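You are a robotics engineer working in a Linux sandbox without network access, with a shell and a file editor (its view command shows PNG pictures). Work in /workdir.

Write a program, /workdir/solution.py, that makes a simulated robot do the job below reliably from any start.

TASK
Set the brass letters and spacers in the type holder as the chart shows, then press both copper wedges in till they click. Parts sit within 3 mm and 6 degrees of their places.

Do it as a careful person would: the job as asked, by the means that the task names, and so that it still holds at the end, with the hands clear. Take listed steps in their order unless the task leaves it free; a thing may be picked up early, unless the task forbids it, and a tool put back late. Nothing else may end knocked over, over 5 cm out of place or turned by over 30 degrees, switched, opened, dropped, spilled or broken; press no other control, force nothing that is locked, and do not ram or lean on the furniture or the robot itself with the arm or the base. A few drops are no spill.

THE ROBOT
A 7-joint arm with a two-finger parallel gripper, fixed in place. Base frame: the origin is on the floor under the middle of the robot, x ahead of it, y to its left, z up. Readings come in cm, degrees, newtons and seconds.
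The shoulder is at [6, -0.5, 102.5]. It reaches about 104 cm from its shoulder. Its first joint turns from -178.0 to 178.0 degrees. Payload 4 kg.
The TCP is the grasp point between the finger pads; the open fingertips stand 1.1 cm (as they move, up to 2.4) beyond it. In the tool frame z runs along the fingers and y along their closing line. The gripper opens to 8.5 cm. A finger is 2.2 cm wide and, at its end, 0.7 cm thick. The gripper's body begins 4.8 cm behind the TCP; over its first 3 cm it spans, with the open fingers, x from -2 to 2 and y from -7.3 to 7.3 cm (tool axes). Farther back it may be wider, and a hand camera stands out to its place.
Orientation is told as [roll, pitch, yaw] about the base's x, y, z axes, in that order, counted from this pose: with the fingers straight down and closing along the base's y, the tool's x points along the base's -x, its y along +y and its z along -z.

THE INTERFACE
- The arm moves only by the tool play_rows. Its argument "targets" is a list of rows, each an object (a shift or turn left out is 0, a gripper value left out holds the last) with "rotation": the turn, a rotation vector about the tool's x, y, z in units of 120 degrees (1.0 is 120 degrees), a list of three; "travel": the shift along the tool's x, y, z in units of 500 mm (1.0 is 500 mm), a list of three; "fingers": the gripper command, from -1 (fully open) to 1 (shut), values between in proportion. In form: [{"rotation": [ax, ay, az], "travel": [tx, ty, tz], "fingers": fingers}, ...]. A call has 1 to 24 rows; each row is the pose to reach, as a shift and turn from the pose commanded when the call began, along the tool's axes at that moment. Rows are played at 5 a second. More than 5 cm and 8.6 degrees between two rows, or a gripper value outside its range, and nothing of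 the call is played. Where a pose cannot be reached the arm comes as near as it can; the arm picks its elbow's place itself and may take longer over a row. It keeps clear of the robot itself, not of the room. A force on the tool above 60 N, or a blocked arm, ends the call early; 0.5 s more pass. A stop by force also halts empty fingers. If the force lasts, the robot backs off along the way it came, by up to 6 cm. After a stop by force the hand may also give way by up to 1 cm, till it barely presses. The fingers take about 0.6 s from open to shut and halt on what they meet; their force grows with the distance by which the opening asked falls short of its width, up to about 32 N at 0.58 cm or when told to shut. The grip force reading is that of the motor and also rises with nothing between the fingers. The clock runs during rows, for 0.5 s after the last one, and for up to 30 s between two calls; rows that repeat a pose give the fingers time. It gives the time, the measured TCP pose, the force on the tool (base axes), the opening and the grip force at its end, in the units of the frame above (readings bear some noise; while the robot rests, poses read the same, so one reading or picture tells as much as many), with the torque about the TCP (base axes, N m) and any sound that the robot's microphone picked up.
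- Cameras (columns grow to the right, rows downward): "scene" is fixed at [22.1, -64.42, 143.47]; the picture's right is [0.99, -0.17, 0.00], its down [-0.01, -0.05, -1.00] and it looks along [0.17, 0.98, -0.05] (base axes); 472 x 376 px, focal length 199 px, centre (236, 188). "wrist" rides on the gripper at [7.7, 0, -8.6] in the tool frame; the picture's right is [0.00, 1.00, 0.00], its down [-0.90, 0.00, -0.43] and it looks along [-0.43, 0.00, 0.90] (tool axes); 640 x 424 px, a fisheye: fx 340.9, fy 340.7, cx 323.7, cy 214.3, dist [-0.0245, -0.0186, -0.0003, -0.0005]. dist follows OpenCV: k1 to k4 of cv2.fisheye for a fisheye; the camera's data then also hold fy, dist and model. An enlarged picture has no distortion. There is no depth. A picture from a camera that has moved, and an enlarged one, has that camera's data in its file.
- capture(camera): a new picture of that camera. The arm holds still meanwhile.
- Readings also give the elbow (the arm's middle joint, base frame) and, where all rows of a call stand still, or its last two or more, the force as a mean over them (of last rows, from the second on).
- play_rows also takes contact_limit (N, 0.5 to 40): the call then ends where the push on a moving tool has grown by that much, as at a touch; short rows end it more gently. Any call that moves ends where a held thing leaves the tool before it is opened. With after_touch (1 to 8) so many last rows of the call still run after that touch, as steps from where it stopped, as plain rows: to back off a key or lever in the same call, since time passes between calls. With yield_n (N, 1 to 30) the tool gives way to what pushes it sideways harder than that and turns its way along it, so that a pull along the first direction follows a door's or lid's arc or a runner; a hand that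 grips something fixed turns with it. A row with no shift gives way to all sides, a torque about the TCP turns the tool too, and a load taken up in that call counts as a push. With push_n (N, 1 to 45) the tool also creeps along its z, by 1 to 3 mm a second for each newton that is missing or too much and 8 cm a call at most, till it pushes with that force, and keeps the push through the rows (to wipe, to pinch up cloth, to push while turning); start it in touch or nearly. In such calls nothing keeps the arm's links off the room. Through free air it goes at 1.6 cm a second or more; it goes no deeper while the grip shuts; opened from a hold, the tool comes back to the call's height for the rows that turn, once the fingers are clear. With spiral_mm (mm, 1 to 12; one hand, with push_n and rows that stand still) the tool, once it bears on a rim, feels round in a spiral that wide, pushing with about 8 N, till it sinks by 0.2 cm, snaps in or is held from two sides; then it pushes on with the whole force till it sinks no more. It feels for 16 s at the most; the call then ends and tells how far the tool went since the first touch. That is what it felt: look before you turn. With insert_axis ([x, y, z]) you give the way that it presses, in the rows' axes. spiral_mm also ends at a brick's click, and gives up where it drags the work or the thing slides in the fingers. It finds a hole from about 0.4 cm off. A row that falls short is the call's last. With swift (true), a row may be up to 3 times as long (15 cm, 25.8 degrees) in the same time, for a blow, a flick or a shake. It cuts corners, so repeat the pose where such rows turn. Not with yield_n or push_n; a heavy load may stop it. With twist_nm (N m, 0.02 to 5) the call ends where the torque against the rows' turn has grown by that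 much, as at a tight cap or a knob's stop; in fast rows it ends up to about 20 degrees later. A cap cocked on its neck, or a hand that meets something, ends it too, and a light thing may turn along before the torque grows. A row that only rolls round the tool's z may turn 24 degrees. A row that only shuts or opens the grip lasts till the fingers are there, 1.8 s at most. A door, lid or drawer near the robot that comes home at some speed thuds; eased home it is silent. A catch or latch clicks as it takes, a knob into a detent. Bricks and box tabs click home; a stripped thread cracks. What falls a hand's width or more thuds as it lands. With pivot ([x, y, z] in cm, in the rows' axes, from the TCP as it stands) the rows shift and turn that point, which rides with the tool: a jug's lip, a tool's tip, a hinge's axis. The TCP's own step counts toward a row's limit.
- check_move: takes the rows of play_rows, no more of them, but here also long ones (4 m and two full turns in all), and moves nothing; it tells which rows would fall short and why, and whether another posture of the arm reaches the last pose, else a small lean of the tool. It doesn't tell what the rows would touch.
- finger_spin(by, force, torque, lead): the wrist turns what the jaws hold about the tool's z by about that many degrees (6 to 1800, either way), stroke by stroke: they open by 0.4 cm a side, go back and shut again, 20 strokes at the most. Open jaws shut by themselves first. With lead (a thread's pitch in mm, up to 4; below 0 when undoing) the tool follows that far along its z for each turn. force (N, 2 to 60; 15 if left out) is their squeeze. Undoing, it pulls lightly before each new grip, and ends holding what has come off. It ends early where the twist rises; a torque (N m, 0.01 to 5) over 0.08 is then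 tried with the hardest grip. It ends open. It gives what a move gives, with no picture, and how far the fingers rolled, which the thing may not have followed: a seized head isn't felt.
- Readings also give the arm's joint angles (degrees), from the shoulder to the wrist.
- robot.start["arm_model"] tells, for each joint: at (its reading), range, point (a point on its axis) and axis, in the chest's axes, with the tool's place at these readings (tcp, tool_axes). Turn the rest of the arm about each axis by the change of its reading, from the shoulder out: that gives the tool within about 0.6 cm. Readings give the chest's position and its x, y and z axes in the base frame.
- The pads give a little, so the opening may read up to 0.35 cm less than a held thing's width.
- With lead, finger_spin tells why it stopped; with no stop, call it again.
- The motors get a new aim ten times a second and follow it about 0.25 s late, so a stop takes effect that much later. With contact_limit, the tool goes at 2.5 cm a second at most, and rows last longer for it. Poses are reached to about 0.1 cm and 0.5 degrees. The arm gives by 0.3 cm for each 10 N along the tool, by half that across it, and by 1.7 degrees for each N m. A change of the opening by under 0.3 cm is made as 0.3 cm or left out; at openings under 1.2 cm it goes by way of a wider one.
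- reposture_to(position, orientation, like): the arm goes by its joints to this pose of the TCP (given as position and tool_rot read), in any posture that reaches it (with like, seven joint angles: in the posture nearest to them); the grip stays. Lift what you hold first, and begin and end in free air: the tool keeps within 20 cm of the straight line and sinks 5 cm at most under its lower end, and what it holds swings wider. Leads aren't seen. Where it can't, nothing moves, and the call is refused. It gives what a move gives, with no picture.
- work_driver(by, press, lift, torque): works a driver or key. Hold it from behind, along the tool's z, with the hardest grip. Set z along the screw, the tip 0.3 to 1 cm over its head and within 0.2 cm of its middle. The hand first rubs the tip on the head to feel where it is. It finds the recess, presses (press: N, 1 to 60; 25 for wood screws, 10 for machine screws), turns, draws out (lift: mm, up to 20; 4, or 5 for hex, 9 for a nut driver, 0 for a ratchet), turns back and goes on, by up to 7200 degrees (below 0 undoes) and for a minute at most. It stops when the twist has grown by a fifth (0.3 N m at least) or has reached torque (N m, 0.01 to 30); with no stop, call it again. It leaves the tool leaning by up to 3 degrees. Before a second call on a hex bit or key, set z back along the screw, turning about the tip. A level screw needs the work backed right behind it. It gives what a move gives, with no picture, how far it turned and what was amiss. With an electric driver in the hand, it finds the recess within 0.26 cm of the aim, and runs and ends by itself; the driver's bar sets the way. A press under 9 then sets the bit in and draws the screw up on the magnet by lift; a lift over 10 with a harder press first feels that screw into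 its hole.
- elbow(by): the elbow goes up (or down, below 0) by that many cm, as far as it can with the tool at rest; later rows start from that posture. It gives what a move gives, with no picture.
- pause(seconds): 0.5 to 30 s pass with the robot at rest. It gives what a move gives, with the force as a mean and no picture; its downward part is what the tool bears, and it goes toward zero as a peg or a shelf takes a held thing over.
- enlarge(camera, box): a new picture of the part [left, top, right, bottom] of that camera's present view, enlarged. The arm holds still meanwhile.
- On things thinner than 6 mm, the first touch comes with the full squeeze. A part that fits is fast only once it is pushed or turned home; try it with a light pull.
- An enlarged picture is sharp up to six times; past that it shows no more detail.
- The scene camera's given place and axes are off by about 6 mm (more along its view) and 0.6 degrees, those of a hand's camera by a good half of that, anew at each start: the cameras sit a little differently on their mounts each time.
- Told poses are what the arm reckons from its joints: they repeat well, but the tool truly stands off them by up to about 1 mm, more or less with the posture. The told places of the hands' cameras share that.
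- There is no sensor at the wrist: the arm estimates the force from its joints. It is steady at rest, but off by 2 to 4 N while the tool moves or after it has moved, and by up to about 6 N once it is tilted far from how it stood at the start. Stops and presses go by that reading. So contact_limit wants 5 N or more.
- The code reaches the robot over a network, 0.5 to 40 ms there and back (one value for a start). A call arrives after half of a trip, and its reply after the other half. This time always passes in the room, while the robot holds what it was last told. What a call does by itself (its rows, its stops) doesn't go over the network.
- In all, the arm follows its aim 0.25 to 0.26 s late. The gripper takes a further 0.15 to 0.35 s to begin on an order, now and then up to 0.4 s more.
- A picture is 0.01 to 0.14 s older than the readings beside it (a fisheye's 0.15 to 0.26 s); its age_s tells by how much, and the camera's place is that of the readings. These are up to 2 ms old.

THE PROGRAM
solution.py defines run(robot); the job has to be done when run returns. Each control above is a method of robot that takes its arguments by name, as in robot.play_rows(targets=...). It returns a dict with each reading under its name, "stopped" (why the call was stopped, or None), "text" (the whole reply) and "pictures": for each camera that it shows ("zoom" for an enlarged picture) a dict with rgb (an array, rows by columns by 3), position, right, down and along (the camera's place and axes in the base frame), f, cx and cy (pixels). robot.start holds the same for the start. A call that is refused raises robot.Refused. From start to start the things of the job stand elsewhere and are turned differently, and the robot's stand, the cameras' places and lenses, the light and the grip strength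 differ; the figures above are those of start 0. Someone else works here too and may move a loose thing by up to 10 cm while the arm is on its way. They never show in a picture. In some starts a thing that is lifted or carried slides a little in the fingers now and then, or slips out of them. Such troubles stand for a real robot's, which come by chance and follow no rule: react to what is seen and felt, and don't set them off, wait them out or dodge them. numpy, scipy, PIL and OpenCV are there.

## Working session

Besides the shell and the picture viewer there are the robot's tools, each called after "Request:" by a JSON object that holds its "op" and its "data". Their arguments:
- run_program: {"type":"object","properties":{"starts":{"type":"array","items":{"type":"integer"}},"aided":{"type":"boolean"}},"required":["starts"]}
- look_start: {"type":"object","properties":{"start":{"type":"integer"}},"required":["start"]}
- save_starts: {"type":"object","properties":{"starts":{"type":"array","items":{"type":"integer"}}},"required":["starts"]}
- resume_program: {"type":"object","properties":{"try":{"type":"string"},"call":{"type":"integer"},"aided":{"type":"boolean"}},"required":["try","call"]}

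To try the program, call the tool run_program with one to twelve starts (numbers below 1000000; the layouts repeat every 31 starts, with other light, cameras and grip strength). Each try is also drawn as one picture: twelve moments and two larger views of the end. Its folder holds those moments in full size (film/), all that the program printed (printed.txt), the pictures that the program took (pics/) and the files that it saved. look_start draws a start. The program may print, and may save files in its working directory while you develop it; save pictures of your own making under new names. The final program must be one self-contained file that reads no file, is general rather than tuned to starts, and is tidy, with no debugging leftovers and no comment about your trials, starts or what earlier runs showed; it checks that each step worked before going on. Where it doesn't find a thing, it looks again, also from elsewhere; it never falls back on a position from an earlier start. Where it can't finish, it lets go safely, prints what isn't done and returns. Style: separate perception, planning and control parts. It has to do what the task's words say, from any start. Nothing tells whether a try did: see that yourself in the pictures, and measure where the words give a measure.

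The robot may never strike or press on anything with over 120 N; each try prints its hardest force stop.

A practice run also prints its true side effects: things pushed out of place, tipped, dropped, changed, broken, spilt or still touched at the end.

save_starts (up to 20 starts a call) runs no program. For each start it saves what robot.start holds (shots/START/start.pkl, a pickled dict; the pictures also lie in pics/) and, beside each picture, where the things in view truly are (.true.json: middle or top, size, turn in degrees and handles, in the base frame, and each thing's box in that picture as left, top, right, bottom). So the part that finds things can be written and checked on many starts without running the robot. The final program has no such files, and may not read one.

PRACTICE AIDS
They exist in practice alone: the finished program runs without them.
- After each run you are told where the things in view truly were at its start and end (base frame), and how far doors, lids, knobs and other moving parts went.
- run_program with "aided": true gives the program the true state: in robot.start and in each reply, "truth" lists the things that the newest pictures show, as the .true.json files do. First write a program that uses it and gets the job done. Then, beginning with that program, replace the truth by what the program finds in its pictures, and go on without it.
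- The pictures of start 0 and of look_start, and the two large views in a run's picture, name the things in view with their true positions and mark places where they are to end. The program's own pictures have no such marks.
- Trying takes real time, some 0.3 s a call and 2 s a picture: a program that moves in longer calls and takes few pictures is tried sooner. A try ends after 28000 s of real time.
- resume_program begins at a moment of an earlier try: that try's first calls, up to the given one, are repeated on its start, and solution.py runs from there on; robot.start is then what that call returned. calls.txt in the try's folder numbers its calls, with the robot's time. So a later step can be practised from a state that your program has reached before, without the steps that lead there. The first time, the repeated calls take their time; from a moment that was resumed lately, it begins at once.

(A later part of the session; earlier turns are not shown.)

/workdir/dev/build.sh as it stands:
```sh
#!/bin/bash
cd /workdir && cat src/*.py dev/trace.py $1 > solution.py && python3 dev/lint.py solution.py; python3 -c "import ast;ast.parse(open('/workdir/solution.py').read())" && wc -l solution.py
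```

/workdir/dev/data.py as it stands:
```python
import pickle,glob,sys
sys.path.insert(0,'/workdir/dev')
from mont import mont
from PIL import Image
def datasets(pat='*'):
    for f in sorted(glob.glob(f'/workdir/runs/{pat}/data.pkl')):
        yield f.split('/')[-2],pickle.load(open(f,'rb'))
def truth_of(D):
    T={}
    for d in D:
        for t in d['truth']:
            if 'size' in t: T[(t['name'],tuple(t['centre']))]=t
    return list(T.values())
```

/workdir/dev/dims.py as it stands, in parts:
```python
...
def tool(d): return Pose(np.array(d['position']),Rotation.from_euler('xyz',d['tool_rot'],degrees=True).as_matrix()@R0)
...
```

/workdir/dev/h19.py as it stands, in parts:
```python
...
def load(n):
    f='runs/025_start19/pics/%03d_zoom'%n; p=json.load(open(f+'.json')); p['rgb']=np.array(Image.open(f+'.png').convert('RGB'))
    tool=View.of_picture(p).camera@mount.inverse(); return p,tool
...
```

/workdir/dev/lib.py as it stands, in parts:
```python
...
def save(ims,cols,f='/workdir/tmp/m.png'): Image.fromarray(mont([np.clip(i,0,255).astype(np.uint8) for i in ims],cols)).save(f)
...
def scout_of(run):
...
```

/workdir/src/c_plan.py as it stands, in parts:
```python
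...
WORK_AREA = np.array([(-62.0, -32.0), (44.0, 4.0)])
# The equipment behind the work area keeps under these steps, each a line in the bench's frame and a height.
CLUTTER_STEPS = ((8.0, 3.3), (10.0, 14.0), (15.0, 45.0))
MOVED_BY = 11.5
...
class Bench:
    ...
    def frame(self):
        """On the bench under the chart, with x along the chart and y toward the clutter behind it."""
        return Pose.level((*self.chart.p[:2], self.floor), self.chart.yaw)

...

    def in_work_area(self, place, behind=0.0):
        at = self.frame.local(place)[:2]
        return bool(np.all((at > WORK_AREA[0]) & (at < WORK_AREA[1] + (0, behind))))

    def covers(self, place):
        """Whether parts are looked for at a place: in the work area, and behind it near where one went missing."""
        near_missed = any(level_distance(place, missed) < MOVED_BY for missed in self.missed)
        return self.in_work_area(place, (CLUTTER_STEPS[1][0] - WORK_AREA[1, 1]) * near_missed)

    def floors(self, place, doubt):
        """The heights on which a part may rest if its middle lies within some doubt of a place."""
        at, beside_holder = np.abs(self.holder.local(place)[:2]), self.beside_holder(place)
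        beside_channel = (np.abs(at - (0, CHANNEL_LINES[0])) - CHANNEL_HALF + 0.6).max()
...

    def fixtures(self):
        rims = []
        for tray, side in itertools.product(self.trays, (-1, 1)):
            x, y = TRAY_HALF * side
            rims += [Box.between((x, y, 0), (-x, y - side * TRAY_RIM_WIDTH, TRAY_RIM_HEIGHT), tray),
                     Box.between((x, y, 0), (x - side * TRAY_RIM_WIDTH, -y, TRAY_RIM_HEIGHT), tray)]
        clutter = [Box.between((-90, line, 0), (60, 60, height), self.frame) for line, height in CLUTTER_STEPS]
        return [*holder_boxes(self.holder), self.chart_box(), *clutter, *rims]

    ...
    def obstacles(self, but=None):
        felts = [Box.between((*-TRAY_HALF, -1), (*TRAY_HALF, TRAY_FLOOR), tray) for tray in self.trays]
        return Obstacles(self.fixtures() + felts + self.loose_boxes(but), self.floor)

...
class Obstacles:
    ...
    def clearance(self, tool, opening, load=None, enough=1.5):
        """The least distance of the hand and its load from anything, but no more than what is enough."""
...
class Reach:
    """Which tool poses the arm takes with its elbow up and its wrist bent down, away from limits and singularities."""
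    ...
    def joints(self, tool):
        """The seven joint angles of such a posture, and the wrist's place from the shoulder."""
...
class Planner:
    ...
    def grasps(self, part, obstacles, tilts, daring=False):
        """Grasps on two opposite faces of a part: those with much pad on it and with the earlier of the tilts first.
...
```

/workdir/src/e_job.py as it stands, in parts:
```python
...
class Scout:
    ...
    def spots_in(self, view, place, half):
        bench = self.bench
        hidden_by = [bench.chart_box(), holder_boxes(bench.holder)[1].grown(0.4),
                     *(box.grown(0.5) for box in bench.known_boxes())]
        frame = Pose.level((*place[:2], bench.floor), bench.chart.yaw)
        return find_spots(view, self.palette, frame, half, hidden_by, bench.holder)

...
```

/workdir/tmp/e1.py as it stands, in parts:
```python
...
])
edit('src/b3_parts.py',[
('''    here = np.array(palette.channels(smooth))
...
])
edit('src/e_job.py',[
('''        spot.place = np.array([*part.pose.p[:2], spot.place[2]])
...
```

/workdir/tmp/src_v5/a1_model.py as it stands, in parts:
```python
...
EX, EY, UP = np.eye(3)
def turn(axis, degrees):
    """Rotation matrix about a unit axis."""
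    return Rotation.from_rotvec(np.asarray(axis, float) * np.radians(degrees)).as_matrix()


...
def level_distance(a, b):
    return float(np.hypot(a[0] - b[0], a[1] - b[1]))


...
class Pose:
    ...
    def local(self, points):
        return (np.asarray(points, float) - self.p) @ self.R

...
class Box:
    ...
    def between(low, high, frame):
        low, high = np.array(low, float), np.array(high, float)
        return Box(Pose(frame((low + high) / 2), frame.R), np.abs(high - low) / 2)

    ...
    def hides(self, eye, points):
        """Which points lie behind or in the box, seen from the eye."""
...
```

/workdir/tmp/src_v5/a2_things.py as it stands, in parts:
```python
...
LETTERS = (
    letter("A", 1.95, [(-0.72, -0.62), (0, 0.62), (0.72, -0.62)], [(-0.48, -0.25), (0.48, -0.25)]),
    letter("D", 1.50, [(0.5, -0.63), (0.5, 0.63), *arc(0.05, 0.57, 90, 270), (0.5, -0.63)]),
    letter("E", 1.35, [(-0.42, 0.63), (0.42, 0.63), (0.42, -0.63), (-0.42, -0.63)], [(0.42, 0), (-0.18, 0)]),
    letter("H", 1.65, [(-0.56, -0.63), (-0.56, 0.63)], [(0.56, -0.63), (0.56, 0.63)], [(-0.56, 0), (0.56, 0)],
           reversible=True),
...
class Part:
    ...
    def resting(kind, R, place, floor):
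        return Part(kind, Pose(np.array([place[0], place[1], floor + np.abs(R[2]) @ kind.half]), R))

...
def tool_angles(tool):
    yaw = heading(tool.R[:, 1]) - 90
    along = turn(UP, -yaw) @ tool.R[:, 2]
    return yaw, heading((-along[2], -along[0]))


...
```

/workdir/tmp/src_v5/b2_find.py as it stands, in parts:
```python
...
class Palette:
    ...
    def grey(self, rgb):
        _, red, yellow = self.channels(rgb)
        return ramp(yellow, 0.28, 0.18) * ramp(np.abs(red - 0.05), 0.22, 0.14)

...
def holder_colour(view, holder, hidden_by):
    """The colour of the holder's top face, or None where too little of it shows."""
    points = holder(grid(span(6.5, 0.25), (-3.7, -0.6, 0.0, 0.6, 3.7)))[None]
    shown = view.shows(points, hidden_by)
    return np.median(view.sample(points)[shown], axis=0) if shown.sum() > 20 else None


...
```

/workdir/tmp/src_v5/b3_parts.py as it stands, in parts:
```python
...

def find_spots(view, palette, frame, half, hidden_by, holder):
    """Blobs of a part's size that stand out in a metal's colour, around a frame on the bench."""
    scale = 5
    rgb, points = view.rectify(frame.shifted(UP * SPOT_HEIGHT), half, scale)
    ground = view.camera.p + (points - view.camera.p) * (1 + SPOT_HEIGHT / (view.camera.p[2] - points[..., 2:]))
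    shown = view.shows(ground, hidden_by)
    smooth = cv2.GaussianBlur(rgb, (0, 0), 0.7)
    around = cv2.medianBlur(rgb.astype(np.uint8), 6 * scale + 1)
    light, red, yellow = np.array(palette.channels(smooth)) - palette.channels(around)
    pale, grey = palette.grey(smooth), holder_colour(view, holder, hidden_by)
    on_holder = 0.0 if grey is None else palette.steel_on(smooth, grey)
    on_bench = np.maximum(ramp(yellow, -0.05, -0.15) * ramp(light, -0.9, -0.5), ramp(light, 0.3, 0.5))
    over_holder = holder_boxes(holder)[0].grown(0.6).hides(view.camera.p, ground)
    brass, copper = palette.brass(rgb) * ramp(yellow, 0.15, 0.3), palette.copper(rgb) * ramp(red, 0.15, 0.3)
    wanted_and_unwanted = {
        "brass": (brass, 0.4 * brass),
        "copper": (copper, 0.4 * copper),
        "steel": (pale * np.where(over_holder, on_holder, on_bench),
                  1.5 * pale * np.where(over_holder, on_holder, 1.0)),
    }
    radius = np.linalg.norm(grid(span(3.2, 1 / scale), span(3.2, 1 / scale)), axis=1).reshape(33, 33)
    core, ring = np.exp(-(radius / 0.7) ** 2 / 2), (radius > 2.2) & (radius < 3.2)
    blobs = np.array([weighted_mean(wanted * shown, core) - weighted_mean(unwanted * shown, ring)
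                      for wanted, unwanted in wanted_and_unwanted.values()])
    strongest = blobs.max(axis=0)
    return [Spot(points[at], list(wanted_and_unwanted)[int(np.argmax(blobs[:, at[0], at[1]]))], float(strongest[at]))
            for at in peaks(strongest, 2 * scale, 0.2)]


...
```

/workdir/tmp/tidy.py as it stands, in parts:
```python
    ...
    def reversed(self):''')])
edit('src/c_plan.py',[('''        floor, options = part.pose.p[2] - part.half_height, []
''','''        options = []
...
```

Request:
{"op": "run_program", "data": {"starts": [337]}}

```text
start 337: the program ran to its end; ended at 975 s after 577 calls; force stops 0; side effects: none; picture: runs/028_start337/film.png
truly, at the start (base frame, cm): type holder middle [42.4, 29.7, 89.5], turned 126.0 degrees; spacer middle [29.0, 58.2, 89.5], turned -46.0 degrees; letter d block middle [40.9, 49.8, 89.7], turned 114.0 degrees; letter n block middle [57.4, 12.3, 90.2], turned -79.0 degrees; letter a block middle [35.1, 56.0, 89.7], turned -40.0 degrees; letter h block middle [57.1, 1.9, 89.7], turned -118.0 degrees; spacer middle [59.0, 7.7, 90.0], turned 112.0 degrees; spacer middle [44.1, 15.2, 89.5], turned 107.0 degrees; letter e block middle [12.6, 47.0, 89.7], turned 31.0 degrees; letter d block middle [74.4, 15.1, 89.7], turned -21.0 degrees; letter a block middle [30.7, 38.1, 89.7], turned 56.0 degrees; letter m block middle [35.1, 43.1, 89.7], turned -153.0 degrees; spacer middle [52.0, 16.1, 90.0], turned -125.0 degrees; copper wedge middle [26.8, 35.1, 89.3], turned 106.0 degrees; copper wedge middle [34.6, 23.3, 89.3], turned 13.0 degrees
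truly, at the end (base frame, cm): type holder middle [42.5, 29.7, 89.5], turned 126.0 degrees; spacer middle [44.8, 30.1, 90.5], turned -54.0 degrees; letter d block middle [45.3, 22.1, 90.7], turned 126.0 degrees; letter n block middle [44.3, 23.4, 90.7], turned -54.0 degrees; letter a block middle [47.0, 27.1, 90.7], turned 126.0 degrees; letter h block middle [42.2, 26.4, 90.7], turned -54.0 degrees; spacer middle [49.6, 23.4, 90.5], turned 126.0 degrees; spacer middle [46.2, 20.9, 90.5], turned 126.0 degrees; letter e block middle [48.9, 24.5, 90.7], turned 126.0 degrees; letter d block middle [48.0, 25.7, 90.7], turned 126.0 degrees; letter a block middle [43.2, 24.9, 90.7], turned 126.0 degrees; letter m block middle [45.8, 28.7, 90.7], turned 126.0 degrees; spacer middle [41.3, 27.6, 90.5], turned -54.0 degrees; copper wedge middle [43.9, 31.4, 90.5], turned 125.0 degrees; copper wedge middle [40.4, 28.9, 90.5], turned 127.0 degrees; letter l block middle [58.9, 20.2, 90.2], turned -49.0 degrees
truly, parts that move: gauge lift key slides from 0 (shut) to 16 (open) mm: -0 at the start, -0 to -0 on the way, -0 at the end; top drawer slides from 0 (shut) to 475 (open) mm: 0 at the start, 0 to 0 on the way, 0 at the end; gauge foot slides from 0 (shut) to 16 (open) mm: -0 at the start, -0 to -0 on the way, -0 at the end
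Both rows are set and both wedges have clicked.
setbacks ['[398 p99] a part slipped out of the finger'] real 679 pics 143
```

```bash
cd /workdir && grep -n "gone\|move D\|SETBACK" runs/028_start337/log.txt | cut -c1-160; bash dev/build.sh dev/inject_back.py
```

```text
29:[108 p44] gone steel [ 32.05 -27.19   1.4 ] 0.6
30:[113 p46] gone steel [ 22.84 -27.59   1.4 ] 0.64
44:[149 p60] move D [40.93 49.82 89.62] open 2.2 [-157.   41.] ([41.58, 39.  , 89.62]), [-42.,  41.]))
48:[172 p63] move D [41.65 38.97 89.61] open 3.4 [-132.   -0.] None
98:[348 p91] move D [74.36 15.1  89.62] open 3.1 [-111.   15.] ([61.78, 12.52, 90.12]), [-77.,  15.]))
102:[365 p94] move D [61.74 12.55 90.12] open 3.4 [-167.   -0.] None
112:[398 p99] SETBACK a part slipped out of the fingers
unused globals []
unknown attrs ['Refused', 'capture', 'default_rng', 'enlarge', 'equations', 'fun', 'neighbors', 'play_rows', 'reposture_to', 'simplices', 'start', 'time', 'uniform', 'write']
unused attrs []
2632 solution.py
```

Request:
{"op": "run_program", "data": {"starts": [337,36,41,35]}}

```text
start 337: the program ran to its end; ended at 603 s after 342 calls; force stops 0; side effects: none; picture: runs/029_start337/film.png
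truly, at the start (base frame, cm): type holder middle [42.4, 29.7, 89.5], turned 126.0 degrees; spacer middle [29.0, 58.2, 89.5], turned -46.0 degrees; letter d block middle [40.9, 49.8, 89.7], turned 114.0 degrees; letter n block middle [57.4, 12.3, 90.2], turned -79.0 degrees; letter a block middle [35.1, 56.0, 89.7], turned -40.0 degrees; letter h block middle [57.1, 1.9, 89.7], turned -118.0 degrees; spacer middle [59.0, 7.7, 90.0], turned 112.0 degrees; spacer middle [44.1, 15.2, 89.5], turned 107.0 degrees; letter e block middle [12.6, 47.0, 89.7], turned 31.0 degrees; letter d block middle [74.4, 15.1, 89.7], turned -21.0 degrees; letter a block middle [30.7, 38.1, 89.7], turned 56.0 degrees; letter m block middle [35.1, 43.1, 89.7], turned -153.0 degrees; spacer middle [52.0, 16.1, 90.0], turned -125.0 degrees; copper wedge middle [26.8, 35.1, 89.3], turned 106.0 degrees; copper wedge middle [34.6, 23.3, 89.3], turned 13.0 degrees
truly, at the end (base frame, cm): type holder middle [42.4, 29.7, 89.5], turned 126.0 degrees; spacer middle [46.2, 20.9, 90.5], turned -54.0 degrees; letter d block middle [34.7, 52.2, 89.7], turned 104.0 degrees; letter n block middle [44.3, 23.4, 90.7], turned -54.0 degrees; letter a block middle [35.1, 56.0, 89.7], turned -40.0 degrees; spacer middle [59.0, 7.7, 90.0], turned 112.0 degrees; spacer middle [44.5, 55.7, 89.5], turned 175.0 degrees; letter e block middle [12.6, 47.0, 89.7], turned 31.0 degrees; letter d block middle [45.3, 22.0, 90.7], turned 126.0 degrees; letter a block middle [43.2, 24.9, 90.7], turned 126.0 degrees; letter m block middle [35.1, 43.1, 89.7], turned -153.0 degrees; spacer middle [52.0, 16.1, 90.0], turned -125.0 degrees; copper wedge middle [26.8, 35.1, 89.3], turned 106.0 degrees; copper wedge middle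 [34.6, 23.3, 89.3], turned 13.0 degrees; letter l block middle [58.9, 20.2, 90.2], turned -49.0 degrees; setting chart middle [59.7, 35.7, 94.1], turned -45.0 degrees
truly, parts that move: gauge lift key slides from 0 (shut) to 16 (open) mm: -0 at the start, -0 to -0 on the way, -0 at the end; top drawer slides from 0 (shut) to 475 (open) mm: 0 at the start, 0 to 0 on the way, 0 at the end; gauge foot slides from 0 (shut) to 16 (open) mm: -0 at the start, -0 to -0 on the way, -0 at the end
Not done: H of row 1 is not set; spacer of row 1 is not set; wedge of row 1 is not set; the wedge of row 1 has not clicked; spacer of row 2 is not set; E of row 2 is not set; D of row 2 is not set; A of row 2 is not set; M of row 2 is not set; spacer of row 2 is not set; wedge of row 2 is not set; the wedge of row 2 has not clicked
OUT OF TIME
setbacks ['[150 p55] moved on purpose', '[182 p63] a part is no longer where it was', '[206 p66] moved on purpose', '[301 p82] moved on purpose', '[379 p94] moved on purpose'] real 440 pics 105

start 36: the program ran to its end; ended at 565 s after 334 calls; force stops 0; side effects: none; picture: runs/029_start36/film.png
truly, at the start (base frame, cm): type holder middle [40.9, 44.7, 89.5], turned -45.0 degrees; spacer middle [37.2, 58.3, 89.5], turned 74.0 degrees; letter d block middle [30.4, 44.1, 89.7], turned 145.0 degrees; letter n block middle [41.4, 32.1, 89.7], turned -130.0 degrees; letter a block middle [19.2, 52.5, 89.7], turned 102.0 degrees; letter h block middle [52.5, 42.5, 89.7], turned -46.0 degrees; spacer middle [39.0, 36.3, 89.5], turned -54.0 degrees; spacer middle [69.2, 26.3, 90.0], turned -165.0 degrees; letter e block middle [31.6, 71.3, 89.7], turned 72.0 degrees; letter d block middle [46.4, 49.8,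 89.7], turned -86.0 degrees; letter a block middle [42.6, 65.6, 89.7], turned -6.0 degrees; letter m block middle [14.3, 71.7, 89.7], turned 40.0 degrees; spacer middle [59.8, 30.1, 90.0], turned 79.0 degrees; copper wedge middle [8.6, 76.9, 89.3], turned -34.0 degrees; copper wedge middle [53.3, 27.5, 89.8], turned 54.0 degrees; letter l block middle [58.9, 34.3, 90.2], turned -49.0 degrees
truly, at the end (base frame, cm): type holder middle [40.9, 44.7, 89.5], turned -45.0 degrees; spacer middle [42.3, 74.4, 89.5], turned 120.0 degrees; letter d block middle [30.4, 44.1, 89.7], turned 145.0 degrees; letter n block middle [38.0, 50.6, 90.7], turned 135.0 degrees; letter a block middle [19.2, 52.5, 89.7], turned 102.0 degrees; letter h block middle [52.5, 42.5, 89.7], turned -46.0 degrees; spacer middle [35.8, 52.8, 90.5], turned -45.0 degrees; letter e block middle [31.6, 71.3, 89.7], turned 72.0 degrees; letter d block middle [36.8, 51.8, 90.7], turned -45.0 degrees; letter a block middle [39.3, 49.3, 90.7], turned -45.0 degrees; letter m block middle [14.3, 71.7, 89.7], turned 40.0 degrees; copper wedge middle [8.6, 76.9, 89.3], turned -34.0 degrees; copper wedge middle [53.3, 27.5, 89.8], turned 54.0 degrees; letter o block middle [26.5, 60.3, 90.2], turned 133.0 degrees; setting chart middle [59.7, 49.8, 94.1], turned -45.0 degrees; type tray middle [22.4, 64.1, 88.9], turned -45.0 degrees
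truly, parts that move: gauge lift key slides from 0 (shut) to 16 (open) mm: -0 at the start, -0 to -0 on the way, -0 at the end; gauge foot slides from 0 (shut) to 16 (open) mm: -0 at the start, -0 to -0 on the way, -0 at the end; top drawer slides from 0 (shut) to 475 (open) mm: 0 at the start, 0 to 0 on the way, 0 at the end; temperature dial turns from 0 (shut) to 120 (open) degrees: 0 at the start, 0 to 0 on the way, 0 at the end; lever punch ram slides from 0 (shut) to 36 (open) mm: -0 at the start, -0 to -0 on the way, -0 at the end; lever punch lever turns from 0 (shut) to 90 (open) degrees: -0 at the start, -0 to -0 on the way, -0 at the end; hot stamping press ram slides from 0 (shut) to 65 (open) mm: -0 at the start, -0 to -0 on the way, -0 at the end; hot press switch turns from 0 (shut) to 50 (open) degrees: -0 at the start, -0 to -0 on the way, -0 at the end
Not done: H of row 1 is not set; spacer of row 1 is not set; wedge of row 1 is not set; the wedge of row 1 has not clicked; spacer of row 2 is not set; E of row 2 is not set; D of row 2 is not set; A of row 2 is not set; M of row 2 is not set; spacer of row 2 is not set; wedge of row 2 is not set; the wedge of row 2 has not clicked
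OUT OF TIME
setbacks ['[145 p50] moved on purpose', '[187 p58] a part slipped out of the finger', '[275 p73] moved on purpose', '[295 p80] the fingers met something on the', '[303 p83] the fingers met something on the', '[382 p93] moved on purpose'] real 433 pics 103

start 41: the program ran to its end; ended at 481 s after 280 calls; force stops 0; side effects: none; picture: runs/029_start41/film.png
truly, at the start (base frame, cm): type holder middle [36.3, 44.6, 89.5], turned -44.0 degrees; spacer middle [13.4, 64.2, 90.0], turned 172.0 degrees; letter n block middle [47.2, 26.9, 90.2], turned 137.0 degrees; letter a block middle [-2.4, 67.6, 89.7], turned 157.0 degrees; letter h block middle [50.9, 12.7, 89.7], turned 139.0 degrees; spacer middle [34.4, 34.0, 89.5], turned 129.0 degrees; spacer middle [58.3, 21.2, 90.0], turned 73.0 degrees; letter e block middle [4.1, 78.4, 89.7], turned -4.0 degrees; letter d block middle [19.8, 47.4, 89.7], turned -15.0 degrees; letter a block middle [20.8, 80.5, 89.7], turned 63.0 degrees; letter m block middle [34.4, 65.8, 89.7], turned 173.0 degrees; spacer middle [70.5, 27.7, 89.5], turned 45.0 degrees; copper wedge middle [24.5, 54.4, 89.3], turned -173.0 degrees; copper wedge middle [67.7, 31.2, 89.3], turned -73.0 degrees; letter o block middle [19.4, 60.3, 90.2], turned 133.0 degrees; type tray middle [15.3, 64.1, 88.9], turned -45.0 degrees
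truly, at the end (base frame, cm): type holder middle [36.3, 44.6, 89.5], turned -44.0 degrees; spacer middle [13.4, 64.2, 90.0], turned 172.0 degrees; letter d block middle [26.9, 82.7, 89.7], turned -104.0 degrees; letter n block middle [33.3, 50.4, 90.7], turned -44.0 degrees; letter a block middle [-2.4, 67.6, 89.7], turned 157.0 degrees; spacer middle [36.1, 71.1, 89.5], turned -143.0 degrees; spacer middle [31.1, 52.6, 90.5], turned 136.0 degrees; letter e block middle [4.1, 78.4, 89.7], turned -4.0 degrees; letter d block middle [32.1, 51.6, 90.7], turned -44.0 degrees; letter a block middle [34.6, 49.1, 90.7], turned -44.0 degrees; letter m block middle [34.4, 65.8, 89.7], turned 173.0 degrees; spacer middle [70.5, 27.7, 89.5], turned 45.0 degrees; copper wedge middle [24.5, 54.4, 89.3], turned -173.0 degrees; copper wedge middle [67.7, 31.2, 89.3], turned -73.0 degrees; setting chart middle [52.6, 49.8, 94.1], turned -45.0 degrees; letter o block middle [19.4, 60.3, 90.2], turned 133.0 degrees
truly, parts that move: top drawer slides from 0 (shut) to 475 (open) mm: 0 at the start, 0 to 0 on the way, 0 at the end; gauge lift key slides from 0 (shut) to 16 (open) mm: -0 at the start, -0 to -0 on the way, -0 at the end; gauge foot slides from 0 (shut) to 16 (open) mm: -0 at the start, -0 to -0 on the way, -0 at the end; burnisher switch turns from 0 (shut) to 50 (open) degrees: -0 at the start, -0 to -0 on the way, -0 at the end; hot stamping press ram slides from 0 (shut) to 65 (open) mm: -0 at the start, -0 to -0 on the way, -0 at the end
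Not done: H of row 1 is not set; spacer of row 1 is not set; wedge of row 1 is not set; the wedge of row 1 has not clicked; spacer of row 2 is not set; E of row 2 is not set; D of row 2 is not set; A of row 2 is not set; M of row 2 is not set; spacer of row 2 is not set; wedge of row 2 is not set; the wedge of row 2 has not clicked
OUT OF TIME
setbacks ['[135 p50] moved on purpose', '[180 p58] moved on purpose', '[224 p65] moved on purpose', '[303 p78] moved on purpose'] real 356 pics 90

start 35: the program ran to its end; ended at 643 s after 359 calls; force stops 0; side effects: none; picture: runs/029_start35/film.png
truly, at the start (base frame, cm): type holder middle [28.7, 37.5, 89.5], turned -29.0 degrees; spacer middle [-1.4, 66.3, 89.5], turned -143.0 degrees; letter d block middle [2.9, 60.9, 90.2], turned 49.0 degrees; letter n block middle [59.1, 16.0, 89.7], turned 146.0 degrees; letter a block middle [17.2, 63.9, 89.7], turned -118.0 degrees; letter h block middle [28.6, 23.7, 89.7], turned 163.0 degrees; spacer middle [41.9, 24.3, 90.0], turned 163.0 degrees; spacer middle [46.4, 11.2, 90.0], turned -112.0 degrees; letter e block middle [0.9, 69.7, 89.7], turned 49.0 degrees; letter d block middle [24.3, 28.0, 89.7], turned 65.0 degrees; letter a block middle [12.3, 60.4, 90.2], turned 123.0 degrees; letter m block middle [13.3, 66.9, 89.7], turned -114.0 degrees; spacer middle [60.6, 25.0, 89.5], turned 8.0 degrees; copper wedge middle [18.0, 32.7, 89.3], turned 58.0 degrees; copper wedge middle [46.2, 17.3, 89.8], turned 146.0 degrees; type tray middle [45.4, 20.0, 88.9], turned -45.0 degrees
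truly, at the end (base frame, cm): type holder middle [28.7, 37.5, 89.5], turned -29.0 degrees; spacer middle [-1.4, 66.3, 89.5], turned -143.0 degrees; letter d block middle [2.9, 60.9, 90.2], turned 49.0 degrees; letter n block middle [24.3, 42.4, 90.7], turned -29.0 degrees; letter a block middle [17.2, 63.9, 89.7], turned -118.0 degrees; letter h block middle [28.6, 23.7, 89.7], turned 163.0 degrees; spacer middle [21.6, 43.9, 90.5], turned -29.0 degrees; letter e block middle [0.9, 69.7, 89.7], turned 49.0 degrees; letter d block middle [22.9, 43.2, 90.7], turned -29.0 degrees; letter a block middle [26.0, 41.4, 90.7], turned -29.0 degrees; letter m block middle [13.3, 66.9, 89.7], turned -114.0 degrees; copper wedge middle [18.0, 32.7, 89.3], turned 58.0 degrees; copper wedge middle [46.2, 17.3, 89.8], turned 146.0 degrees; letter o block middle [12.0, 52.2, 90.2], turned 134.0 degrees; setting chart middle [45.5, 42.7, 94.1], turned -45.0 degrees; letter l block middle [44.7, 27.2, 90.2], turned -49.0 degrees
truly, parts that move: gauge lift key slides from 0 (shut) to 16 (open) mm: -0 at the start, -0 to -0 on the way, -0 at the end; gauge foot slides from 0 (shut) to 16 (open) mm: -0 at the start, -0 to -0 on the way, -0 at the end; top drawer slides from 0 (shut) to 475 (open) mm: 0 at the start, 0 to 0 on the way, 0 at the end; hot stamping press ram slides from 0 (shut) to 65 (open) mm: -0 at the start, -0 to -0 on the way, -0 at the end; temperature dial turns from 0 (shut) to 120 (open) degrees: 0 at the start, 0 to 0 on the way, 0 at the end; burnisher switch turns from 0 (shut) to 50 (open) degrees: -0 at the start, -0 to -0 on the way, -0 at the end; burnishing wheel turns from 0 (shut) to 360 (open) degrees: 0 at the start, 0 to 0 on the way, 0 at the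 end; lever punch ram slides from 0 (shut) to 36 (open) mm: -0 at the start, -0 to -0 on the way, -0 at the end
Not done: H of row 1 is not set; spacer of row 1 is not set; wedge of row 1 is not set; the wedge of row 1 has not clicked; spacer of row 2 is not set; E of row 2 is not set; D of row 2 is not set; A of row 2 is not set; M of row 2 is not set; spacer of row 2 is not set; wedge of row 2 is not set; the wedge of row 2 has not clicked
OUT OF TIME
setbacks ['[148 p52] moved on purpose', '[240 p69] moved on purpose', '[322 p81] moved on purpose', '[396 p92] moved on purpose'] real 488 pics 108
```

```bash
cd /workdir && for r in 337 36 41 35; do echo "== $r"; sed -n '/INJECT/,$p' runs/029_start$r/log.txt | grep "INJECT\|gone\|exam\|no move\|no path\|picked\|\] move\|drag\|SETBACK [^m]\|stopped\|width" | sed 's/  */ /g; s/(\[[0-9].*//' | cut -c1-125; done
```

```text
== 337
[150 p55] INJECT back spacer [-17.64 4.44 0. ] 68
[155 p57] gone steel [-21.61 -4.44 1.4 ] 1.0
[157 p58] move spacer [29.04 58.26 89.52] open 3.4 [-46. -0.] None
[165 p59] picked 1.81 1.8 skew 0
[180 p62] move D [40.93 49.82 89.63] open 2.2 [-157. 41.] 
[182 p63] SETBACK a part is no longer where it was
[184 p64] gone brass [-16.11 -2.25 1.4 ] 0.65
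[187 p65] move D [74.4 15.13 89.63] open 3.1 [-110. 33.] 
[194 p66] picked 1.47 1.5 skew 0
[206 p66] INJECT back D [-27.81 6.02 0. ] 72
[209 p67] gone brass [-29.56 -0.38 1.4 ] 1.0
[219 p70] exam brass 0.54 [-22.56 -4.78 1.4 ] ('D', [34.71, 52.21, 89.63]), (1.0), 104) 0.85 False
[223 p72] exam steel 0.81 [-17.6 4.25 1.4 ] ('spacer', [44.52, 55.64, 89.53]), (-1.0), 175) 0.84 False
[228 p74] exam brass 0.73 [-27.47 5.81 1.4 ] ('D', [38.54, 63.93, 89.63]), (1.0), -58) 0.85 False
[228 p74] move D [38.54 63.93 89.63] open 3.1 [-148. 33.] 
[235 p75] picked 1.47 1.5 skew 0
[250 p77] exam brass 1.0 [-30.72 -14.19 1.4 ] ('D', [22.44, 51.72, 90.13]), (1.0), 72) 0.87 False
[250 p77] move D [22.44 51.72 90.13] open 3.4 [-108. -0.] None
[257 p78] picked 1.81 1.8 skew 0
[279 p81] move N [57.46 12.33 90.13] open 3.4 [-79. 33.] 
[286 p82] picked 1.81 1.8 skew 0
[301 p82] INJECT back N [-33.55 5.83 0. ] 74
[304 p83] gone brass [-36.89 -1.07 1.4 ] 1.0
[309 p86] exam brass 0.52 [-33.09 5.73 1.4 ] ('N', [34.3 , 67.91, 89.62]), (1.0), 37) 0.88 False
[310 p86] move N [34.3 67.91 89.62] open 3.4 [-143. 33.] 
[318 p87] picked 1.81 1.8 skew 0
[333 p89] exam brass 1.0 [-30.66 -13.98 1.4 ] ('N', [22.52, 51.66, 90.13]), (1.0), -18) 0.87 False
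[333 p89] move N [22.52 51.66 90.13] open 3.4 [-18. -0.] None
[340 p90] picked 1.81 1.8 skew 0
[360 p93] move A [30.76 38.17 89.62] open 3.6 [-34. 33.] 
[366 p94] picked 1.95 1.95 skew 0
[379 p94] INJECT back A [-22.75 5.15 0. ] 70
[387 p96] gone brass [-25.66 -0.12 1.4 ] 1.0
[393 p99] exam brass 0.67 [-22.86 4.68 1.4 ] ('A', [41.49, 59.69, 89.62]), (1.0), -90) 0.89 False
[393 p99] move A [41.49 59.69 89.62] open 3.6 [-180. 33.] 
[400 p100] picked 1.95 1.95 skew 0
[412 p102] exam brass 1.0 [-17.43 -3.24 1.4 ] ('A', [39.36, 49.71, 89.62]), (1.0), -124) 0.86 False
[413 p102] move A [39.36 49.71 89.62] open 3.4 [-124. -0.] None
[420 p103] picked 1.81 1.8 skew 0
== 36
[145 p50] INJECT back spacer [-21.47 5.59 0. ] 82
[152 p52] gone steel [-24.82 -1.91 1.4 ] 1.0
[154 p53] move spacer [39.03 36.29 89.49] open 3.4 [-235. -0.] None
[162 p54] picked 1.79 1.8 skew 0
[179 p57] move D [46.38 49.78 89.59] open 2.2 [-176. 33.] 
[186 p58] picked 1.47 1.5 skew 0
[187 p58] > 239.5 stopped in row 7: the held thing left the tool; the commanded pose is now the measured one
[187 p58] SETBACK a part slipped out of the fingers
[197 p62] exam brass 0.57 [-16.2 -10.21 1.4 ] ('D', [35.31, 58.48, 89.39]), (-0.0), 99) 0.82 False
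[202 p63] move D [35.31 58.48 89.39] open 2.2 [-171. 57.] 
[209 p64] picked 1.47 1.5 skew 0
[223 p66] exam brass 1.0 [-17.34 -17.04 1.4 ] ('D', [29.95, 54.27, 89.58]), (1.0), -114) 0.86 False
[226 p68] exam brass 0.8 [ -9.79 -23.87 1.4 ] ('D', [30.38, 44.1 , 89.58]), (1.0), 145) 0.86 False
[226 p68] move D [29.95 54.27 89.58] open 3.4 [-114. -0.] None
[234 p69] picked 1.79 1.8 skew 0
[255 p72] move N [41.37 32.08 89.58] open 3.4 [-40. 33.] 
[263 p73] picked 1.79 1.8 skew 0
[275 p73] INJECT back N [-18.56 5.93 0. ] 82
[279 p74] gone brass [-20.71 -1.03 1.4 ] 1.0
[285 p77] exam brass 0.67 [-18.71 5.37 1.4 ] ('N', [45.13, 71.63, 89.59]), (1.0), 121) 0.9 False
[288 p79] exam1 steel 0.64 [-15.34 8.54 1.4 ] 0.4
[291 p79] move N [45.13 71.63 89.59] open 3.4 [-149. 33.] 
[295 p80] SETBACK the fingers met something on the way down to a part
[299 p82] exam brass 0.67 [-18.74 5.34 1.4 ] ('N', [45.14, 71.64, 89.59]), (1.0), -59) 0.91 False
[299 p82] move N [45.14 71.64 89.59] open 3.4 [-149. 33.] 
[303 p83] SETBACK the fingers met something on the way down to a part
[306 p85] exam brass 0.67 [-18.73 5.35 1.4 ] ('N', [45.17, 71.62, 89.59]), (1.0), -59) 0.92 False
[306 p85] move N [45.17 71.62 89.59] open 3.4 [-149. 33.] 
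[314 p86] picked 1.79 1.8 skew 0
[333 p88] exam brass 1.0 [-17.31 -17.2 1.4 ] ('N', [30.03, 54.28, 89.58]), (1.0), -114) 0.89 False
[333 p88] move N [30.03 54.28 89.58] open 3.4 [-114. -0.] None
[340 p89] picked 1.79 1.8 skew 0
[362 p92] move A [42.57 65.6 89.59] open 3.4 [-186. 49.] 
[368 p93] picked 1.79 1.8 skew 0
[382 p93] INJECT back A [-30.8 5.38 0. ] 85
[384 p94] gone brass [-30.36 -1.03 1.4 ] 1.0
[390 p97] exam brass 0.57 [-30.36 4.97 1.4 ] ('A', [36.07, 79.98, 89.59]), (1.0), 99) 0.89 False
[390 p97] move A [36.07 79.98 89.59] open 2.5 [-81. 41.] 
[396 p98] picked 1.79 1.8 skew 0
[407 p100] exam brass 1.0 [-17.41 -16.98 1.4 ] ('A', [30.01, 54.37, 89.58]), (1.0), 156) 0.87 False
[407 p100] move A [30.01 54.37 89.58] open 3.4 [-24. -0.] None
[413 p101] picked 1.79 1.8 skew 0
== 41
[135 p50] INJECT back spacer [-19.5 4.22 0. ] 77
[142 p52] gone steel [-20.2 -2.91 1.4 ] 1.0
[144 p53] move spacer [58.23 21.23 89.98] open 3.4 [73. -0.] None
[151 p54] picked 1.8 1.8 skew 0
[166 p57] move D [28.21 58.53 89.58] open 3.4 [-136. 33.] 
[171 p58] picked 1.8 1.8 skew 0
[180 p58] INJECT back D [-34.16 5.78 0. ] 85
[182 p59] gone brass [-33.93 -3.15 1.4 ] 1.0
[186 p60] move D [19.74 47.43 89.57] open 3.4 [-195. -0.] None
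[192 p61] picked 1.8 1.8 skew 0
[205 p64] move N [47.17 26.91 90.07] open 3.4 [-224. 33.] 
[211 p65] picked 1.8 1.8 skew 0
[224 p65] INJECT back N [31.29 5. 0. ] 75
[231 p67] gone brass [33.4 -2.23 1.4 ] 1.0
[236 p70] exam brass 0.46 [31.8 4.37 1.4 ] ('N', [72.51, 35.59, 89.58]), (1.0), 88) 0.86 False
[236 p70] move N [72.51 35.59 89.58] open 3.4 [-92. 33.] 
[243 p71] picked 1.8 1.8 skew 0
[257 p73] exam brass 1.0 [ 25.02 -13.96 1.4 ] ('N', [54.63, 26.71, 90.08]), (1.0), 119) 0.87 False
[257 p73] move N [54.63 26.71 90.08] open 3.4 [-241. -0.] None
[266 p74] picked 1.8 1.8 skew 0
[287 p77] move A [20.69 80.41 89.58] open 3.4 [-118. 33.] 
[294 p78] picked 1.8 1.8 skew 0
[303 p78] INJECT back A [-29.08 4.75 0. ] 82
[304 p79] gone brass [-28.74 -2.43 1.4 ] 1.0
[310 p82] exam brass 0.47 [-28.34 4.17 1.4 ] ('A', [29.64, 78.26, 89.58]), (1.0), 103) 0.88 False
[312 p84] exam brass 0.61 [-33.94 5.17 1.4 ] ('D', [26.84, 82.7 , 89.58]), (1.0), -105) 0.86 False
[312 p84] move A [29.64 78.26 89.58] open 3.4 [-77. 33.] 
[319 p85] picked 1.8 1.8 skew 0
[331 p87] exam brass 1.0 [-16.12 -11.03 1.4 ] ('A', [28.09, 57.49, 89.57]), (1.0), 158) 0.87 False
[331 p87] move A [28.09 57.49 89.57] open 3.4 [-22. -0.] None
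[337 p88] picked 1.8 1.8 skew 0
== 35
[148 p52] INJECT back spacer [-15.78 3.57 0. ] 66
[154 p54] gone steel [-16.12 -2.68 1.4 ] 1.0
[160 p57] exam steel 0.66 [-15.72 3.52 1.4 ] ('spacer', [31.22, 60.84, 89.44]), (-1.0), 68) 0.81 False
[167 p59] exam1 steel 0.52 [-15.28 8.62 1.4 ] 0.38
[167 p59] move spacer [31.22 60.84 89.44] open 3.0 [-202. 33.] 
[173 p60] picked 1.4 1.4 skew 0
[184 p62] exam steel 1.0 [-18.49 -3.5 1.4 ] ('spacer', [24.26, 57.9 , 89.44]), (1.0), 72) 0.81 False
[184 p62] move spacer [24.26 57.9 89.44] open 3.4 [-108. -0.] None
[190 p63] picked 1.8 1.8 skew 0
[214 p68] gone steel [ 5.09 -27.94 1.4 ] 0.37
[214 p68] move D [24.35 27.99 89.53] open 3.1 [-25. 33.] 
[224 p69] picked 1.48 1.5 skew 0
[240 p69] INJECT back D [-17.16 4.8 0. ] 68
[244 p70] gone brass [-20.63 -1.46 1.4 ] 1.0
[250 p73] exam brass 0.64 [-17.43 4.34 1.4 ] ('D', [30.99, 62.76, 89.54]), (1.0), -81) 0.85 False
[251 p73] move D [30.99 62.76 89.54] open 3.1 [-171. 33.] 
[259 p74] picked 1.48 1.5 skew 0
[272 p76] exam brass 1.0 [-18.92 -3.48 1.4 ] ('D', [24.22, 57.84, 89.54]), (1.0), -108) 0.85 False
[272 p76] move D [24.22 57.84 89.54] open 3.4 [-108. -0.] None
[278 p77] picked 1.8 1.8 skew 0
[298 p80] move N [59.1 15.98 89.53] open 3.4 [-125. 33.] 
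[307 p81] picked 1.8 1.8 skew 0
[322 p81] INJECT back N [-18.19 4.55 0. ] 68
[325 p82] gone brass [-19.93 -2.31 1.4 ] 1.0
[329 p84] exam brass 0.63 [-18.53 4.09 1.4 ] ('N', [30.04, 63.34, 89.53]), (1.0), 100) 0.88 False
[330 p84] move N [30.04 63.34 89.53] open 3.4 [-170. 33.] 
[336 p85] picked 1.8 1.8 skew 0
[349 p87] exam brass 1.0 [-18.84 -3.67 1.4 ] ('N', [24.24, 57.8 , 89.53]), (1.0), 72) 0.87 False
[349 p87] move N [24.24 57.8 89.53] open 3.4 [-108. -0.] None
[357 p88] picked 1.8 1.8 skew 0
[379 p91] move A [12.34 60.4 90.04] open 3.6 [-147. 33.] ([ 9.34, 57.8 , 90.04]), [-3., 33.]))
[387 p92] picked 1.94 1.95 skew 0
[396 p92] INJECT back A [-36.77 5.84 0. ] 78
[399 p93] gone brass [-38.97 -1.64 1.4 ] 1.0
[407 p96] exam brass 0.42 [-36.77 5.16 1.4 ] ('A', [17.79, 77.27, 89.54]), (1.0), 141) 0.89 False
[410 p98] exam1 steel 0.39 [-41.99 7.95 1.4 ] 0.41
[419 p100] exam steel 0.39 [-42.19 7.95 1.4 ] ('spacer', [15.01, 82.79, 90.36]), (-0.4), -135) 0.53 True
[435 p102] exam steel 0.39 [-42.19 7.95 1.4 ] ('spacer', [15.09, 83.04, 90.18]), (-0.4), 55) 0.53 True
[436 p102] move A [17.79 77.27 89.54] open 3.6 [-129. 33.] ([ 8.28, 58.86, 90.04]), [-2., 33.]))
[446 p103] picked 1.94 1.95 skew 0
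[464 p105] exam brass 1.0 [-30.75 -14.03 1.4 ] ('A', [ 8.29, 58.89, 90.03]), (1.0), -92) 0.87 False
[464 p105] move A [ 8.29 58.89 90.03] open 3.4 [-92. -0.] None
[471 p106] picked 1.8 1.8 skew 0
```

```bash
cd /workdir && cat > tmp/n36.py <<'EOF'
exec(open('/workdir/dev/lib.py').read())
sc,get,L=scout_of('029_start36'); b=sc.bench
st=pickle.load(open('shots/5/start.pkl','rb')); reach=Reach(st); pl=Planner(reach,b)
part=Part.resting(LETTERS[6],turn(UP,121),(45.13,71.63),b.floor)
m=next(pl.grasps(part,b.obstacles(),pl.SHIFTING_TILTS)); print(np.round(tool_angles(m.tool)),reach.joints(m.tool),np.linalg.norm(reach.joints(m.tool)[1]))
for x in b.fixtures()[2:]: print(round(Obstacles([x],0).clearance(m.tool,3.4,enough=9),2))
for n in (80,83,86): print(get(n).tool.p, np.round(tool_angles(get(n).tool)))
print(m.tool.p)
save([cv2.resize(get(n).rgb,(480,int(480*get(n).rgb.shape[0]/get(n).rgb.shape[1]))) for n in (80,81,86)],3)
EOF
python3 tmp/n36.py; grep -n "p8[0-6]\]" runs/029_start36/log.txt | cut -c1-150; awk '$2>352 && $2<400' runs/029_start36/calls.txt | tr '\n' ';'
```

```text
[-149.   33.] (array([ 69.27,  58.63,   0.  ,  44.13,  25.  ,  52.97, -49.18]), array([23.56, 62.27, 14.96])) 68.23475469047415
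0.45
0.63
0.29
5.02
[43.91 70.99 95.52] [-148.   33.]
[43.99 70.95 95.54] [-149.   33.]
[44.04 70.88 95.5 ] [-149.   33.]
[44.   70.95 91.47]
84:[294 p80] track N 0.91 0.61 True
85:[295 p80] SETBACK the fingers met something on the way down to a part
86:[299 p82] exam brass 0.67 [-18.74   5.34   1.4 ] ('N', [45.14, 71.64, 89.59]), (1.0), -59) 0.91 False
87:[299 p82] move N [45.14 71.64 89.59] open 3.4 [-149.   33.] ([29.99, 54.33, 89.59]), [-24.,  33.]))
88:[301 p83] track N 0.91 0.57 True
89:[303 p83] SETBACK the fingers met something on the way down to a part
90:[306 p85] exam brass 0.67 [-18.73   5.35   1.4 ] ('N', [45.17, 71.62, 89.59]), (1.0), -59) 0.92 False
91:[306 p85] move N [45.17 71.62 89.59] open 3.4 [-149.   33.] ([29.99, 54.33, 89.59]), [-24.,  33.]))
92:[308 p86] track N 0.91 0.6 True
93:[314 p86] picked 1.79 1.8 skew 0
94:[324 p86] down -0.05
95:[326 p86] reposture [ 29.4  59.1 -56.2  55.6  13.1  81.3  87.2] [ 49.3   48.78   0.    56.85 -31.08  85.49 112.12]
213 355.3 s play_rows;214 357.0 s play_rows;215 358.4 s play_rows;216 363.8 s play_rows;217 364.5 s play_rows;218 364.5 s capture;219 366.9 s play_rows;220 366.9 s capture;221 369.4 s play_rows;222 369.4 s capture;223 369.5 s enlarge;224 371.7 s play_rows;225 371.7 s capture;226 371.8 s enlarge;227 374.2 s play_rows;228 377.9 s reposture_to;229 381.6 s play_rows;230 381.6 s enlarge;231 384.8 s play_rows;232 385.9 s play_rows;233 387.9 s play_rows;234 387.9 s capture;235 388.0 s enlarge;236 390.1 s play_rows;237 390.2 s enlarge;238 393.4 s play_rows;239 394.5 s play_rows;240 396.5 s play_rows;241 396.5 s capture;242 396.6 s enlarge;243 398.7 s play_rows;244 398.8 s enlarge;
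```

View /workdir/tmp/m.png

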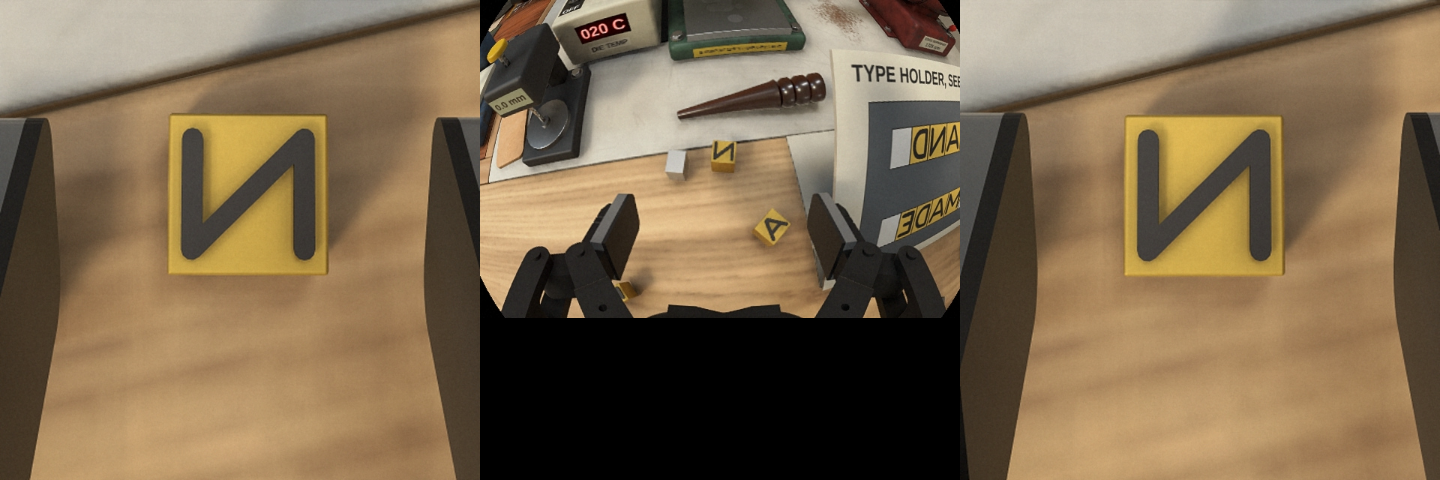

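```bash
cd /workdir && python3 - <<'EOF'
p='src/c_plan.py'; s=open(p).read()
s=s.replace('''# The equipment behind the work area keeps under these steps, each a line in the bench's frame and a height.
CLUTTER_STEPS''','''# Behind the work area lies a pale mat. The equipment on it keeps under some steps, each a line and a height.
MAT_LINE = 7.2
CLUTTER_STEPS''')
s=s.replace('''    def in_work_area(self, place, behind=0.0):
        at = self.frame.local(place)[:2]
        return bool(np.all((at > WORK_AREA[0]) & (at < WORK_AREA[1] + (0, behind))))

    def covers(self, place):
        """Whether parts are looked for at a place: in the work area, and behind it near where one went missing."""
        near_missed = any(level_distance(place, missed) < MOVED_BY for missed in self.missed)
        return self.in_work_area(place, (CLUTTER_STEPS[1][0] - WORK_AREA[1, 1]) * near_missed)
''','''    def covers(self, place):
        """Whether parts are looked for at a place: in the work area, and up to the mat near where one went missing."""
        (left, front), (right, back) = WORK_AREA
        if any(level_distance(place, missed) < MOVED_BY for missed in self.missed):
            back = MAT_LINE
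        x, y, _ = self.frame.local(place)
        return bool(left < x < right and front < y < back)
''')
s=s.replace('''    def fixtures(self):
''','''    def mat_box(self):
        return Box.between((-90, MAT_LINE, -1), (60, 60, 0.3), self.frame)

    def fixtures(self):
''')
open(p,'w').write(s)
p='src/b3_parts.py'; s=open(p).read()
s=s.replace('''def find_spots(view, palette, frame, half, hidden_by, holder):
    """Blobs of a part's size that stand out in a metal's colour, around a frame on the bench."""''','''def find_spots(view, palette, frame, half, hidden_by, holder, mat):
    """Blobs of a part's size that stand out in a metal's colour, around a frame on the bench. The mat is no steel."""''')
s=s.replace('''    pale, grey = palette.grey(smooth), holder_colour(view, holder, hidden_by)
''','''    pale, grey = palette.grey(smooth) * ~mat.hides(view.camera.p, ground), holder_colour(view, holder, hidden_by)
''')
open(p,'w').write(s)
p='src/e_job.py'; s=open(p).read()
s=s.replace("hidden_by, bench.holder)","hidden_by, bench.holder, bench.mat_box())")
open(p,'w').write(s)
EOF
grep -n -A14 "def hides" src/*.py; cat > tmp/n36.py <<'EOF'
exec(open('/workdir/dev/lib.py').read())
for run,pics,true in (('029_start36',(51,52,74,75,76,78,81,84,94,95,96),(-21.5,5.6)),('029_start41',(51,52,59,60,79,80,81),(-19.5,4.2)),('029_start35',(53,55,56,58,71,94,95,97,99),(-15.8,3.6)),('029_start337',(56,57,64,65,68),(-17.6,4.4))):
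    sc,get,L=scout_of(run); b=sc.bench
    for n in pics:
        v=get(n)
        if v.dist is None: continue
        S=[s for s in sc.spots_in(v,b.frame((-27,0,0)),(20,12)) if 2.5<b.frame.local(s.place)[1]<MAT_LINE]
        print(run[-3:],n,'z%.0f'%(v.camera.p[2]-b.floor),' '.join('%s%.2f(%.1f,%.1f)'%(s.metal[0],s.strength,*b.frame.local(s.place)[:2]) for s in S))
EOF
python3 tmp/n36.py
```

```text
src/a1_model.py:111:    def hides(self, eye, points):
src/a1_model.py-112-        """Which points lie behind or in the box, seen from the eye."""
src/a1_model.py-113-        start = self.pose.local(eye)
src/a1_model.py-114-        way = self.pose.local(points) - start
src/a1_model.py-115-        way = np.where(np.abs(way) < 1e-9, 1e-9, way)
src/a1_model.py-116-        near, far = (-self.half - start) / way, (self.half - start) / way
src/a1_model.py-117-        enter, leave = np.minimum(near, far).max(axis=-1), np.maximum(near, far).min(axis=-1)
src/a1_model.py-118-        return (enter < leave) & (enter < 1) & (leave > 0)
src/a1_model.py-119-
src/a1_model.py-120-
src/a1_model.py-121-class Outline:
src/a1_model.py-122-    """Straight edges of a thing, cut into short pieces that can be sought in a picture."""
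src/a1_model.py-123-
src/a1_model.py-124-    def __init__(self, edges, piece):
src/a1_model.py-125-        """edges: (start, end, normal of one face, normal of the other face)."""
t36 51 z20 s0.53(-21.6,5.6)
t36 52 z20 s0.45(-21.4,5.6)
t36 74 z20 b0.66(-18.6,5.4) s0.46(-22.4,5.6)
t36 75 z30 s0.60(-22.2,5.8) b0.39(-18.6,5.4)
t36 76 z20 s0.55(-22.2,5.8) b0.49(-18.6,5.4)
t36 78 z20 s0.65(-22.2,6.0) b0.31(-18.6,5.6)
t36 81 z20 s0.54(-22.4,5.8) b0.46(-18.6,5.4)
t36 84 z20 s0.50(-22.4,5.8) b0.46(-18.6,5.4)
t36 94 z20 b0.57(-30.2,5.0)
t36 95 z30 s0.57(-22.4,6.0) b0.40(-30.8,5.0)
t36 96 z20 s0.58(-22.6,5.8) b0.48(-30.2,5.0)
t41 51 z19 s0.49(-19.6,4.6)
t41 52 z19 s0.54(-19.4,4.6)
t41 59 z19 b0.52(-33.8,5.2)
t41 60 z29 s0.63(-19.4,4.4) b0.28(-34.0,5.2)
t41 79 z19 b0.61(-33.8,5.2) b0.47(-28.4,4.2)
t41 80 z29 s0.59(-19.4,4.4) b0.31(-34.0,5.2)
t41 81 z19 s0.54(-19.4,4.2) b0.50(-33.8,5.2) b0.31(-28.4,4.2)
t35 53 z20 s0.60(-15.6,3.8)
t35 55 z31 s0.66(-15.6,3.8)
t35 56 z20 s0.58(-15.8,3.6)
t35 58 z21 s0.64(-15.6,3.6)
t35 71 z31 b0.24(-17.6,4.4)
t35 94 z31 b0.41(-36.8,5.2)
t35 95 z21 b0.53(-36.8,5.2)
t35 97 z21 b0.39(-37.0,5.2)
t35 99 z21 b0.44(-37.2,5.4)
337 56 z18 s0.70(-17.6,4.6)
337 57 z19 s0.64(-17.8,4.6)
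337 64 z18 s0.70(-17.6,4.6)
337 65 z29 s0.65(-17.8,4.6)
337 68 z29 s0.68(-17.6,4.6) b0.30(-28.0,5.6)
```

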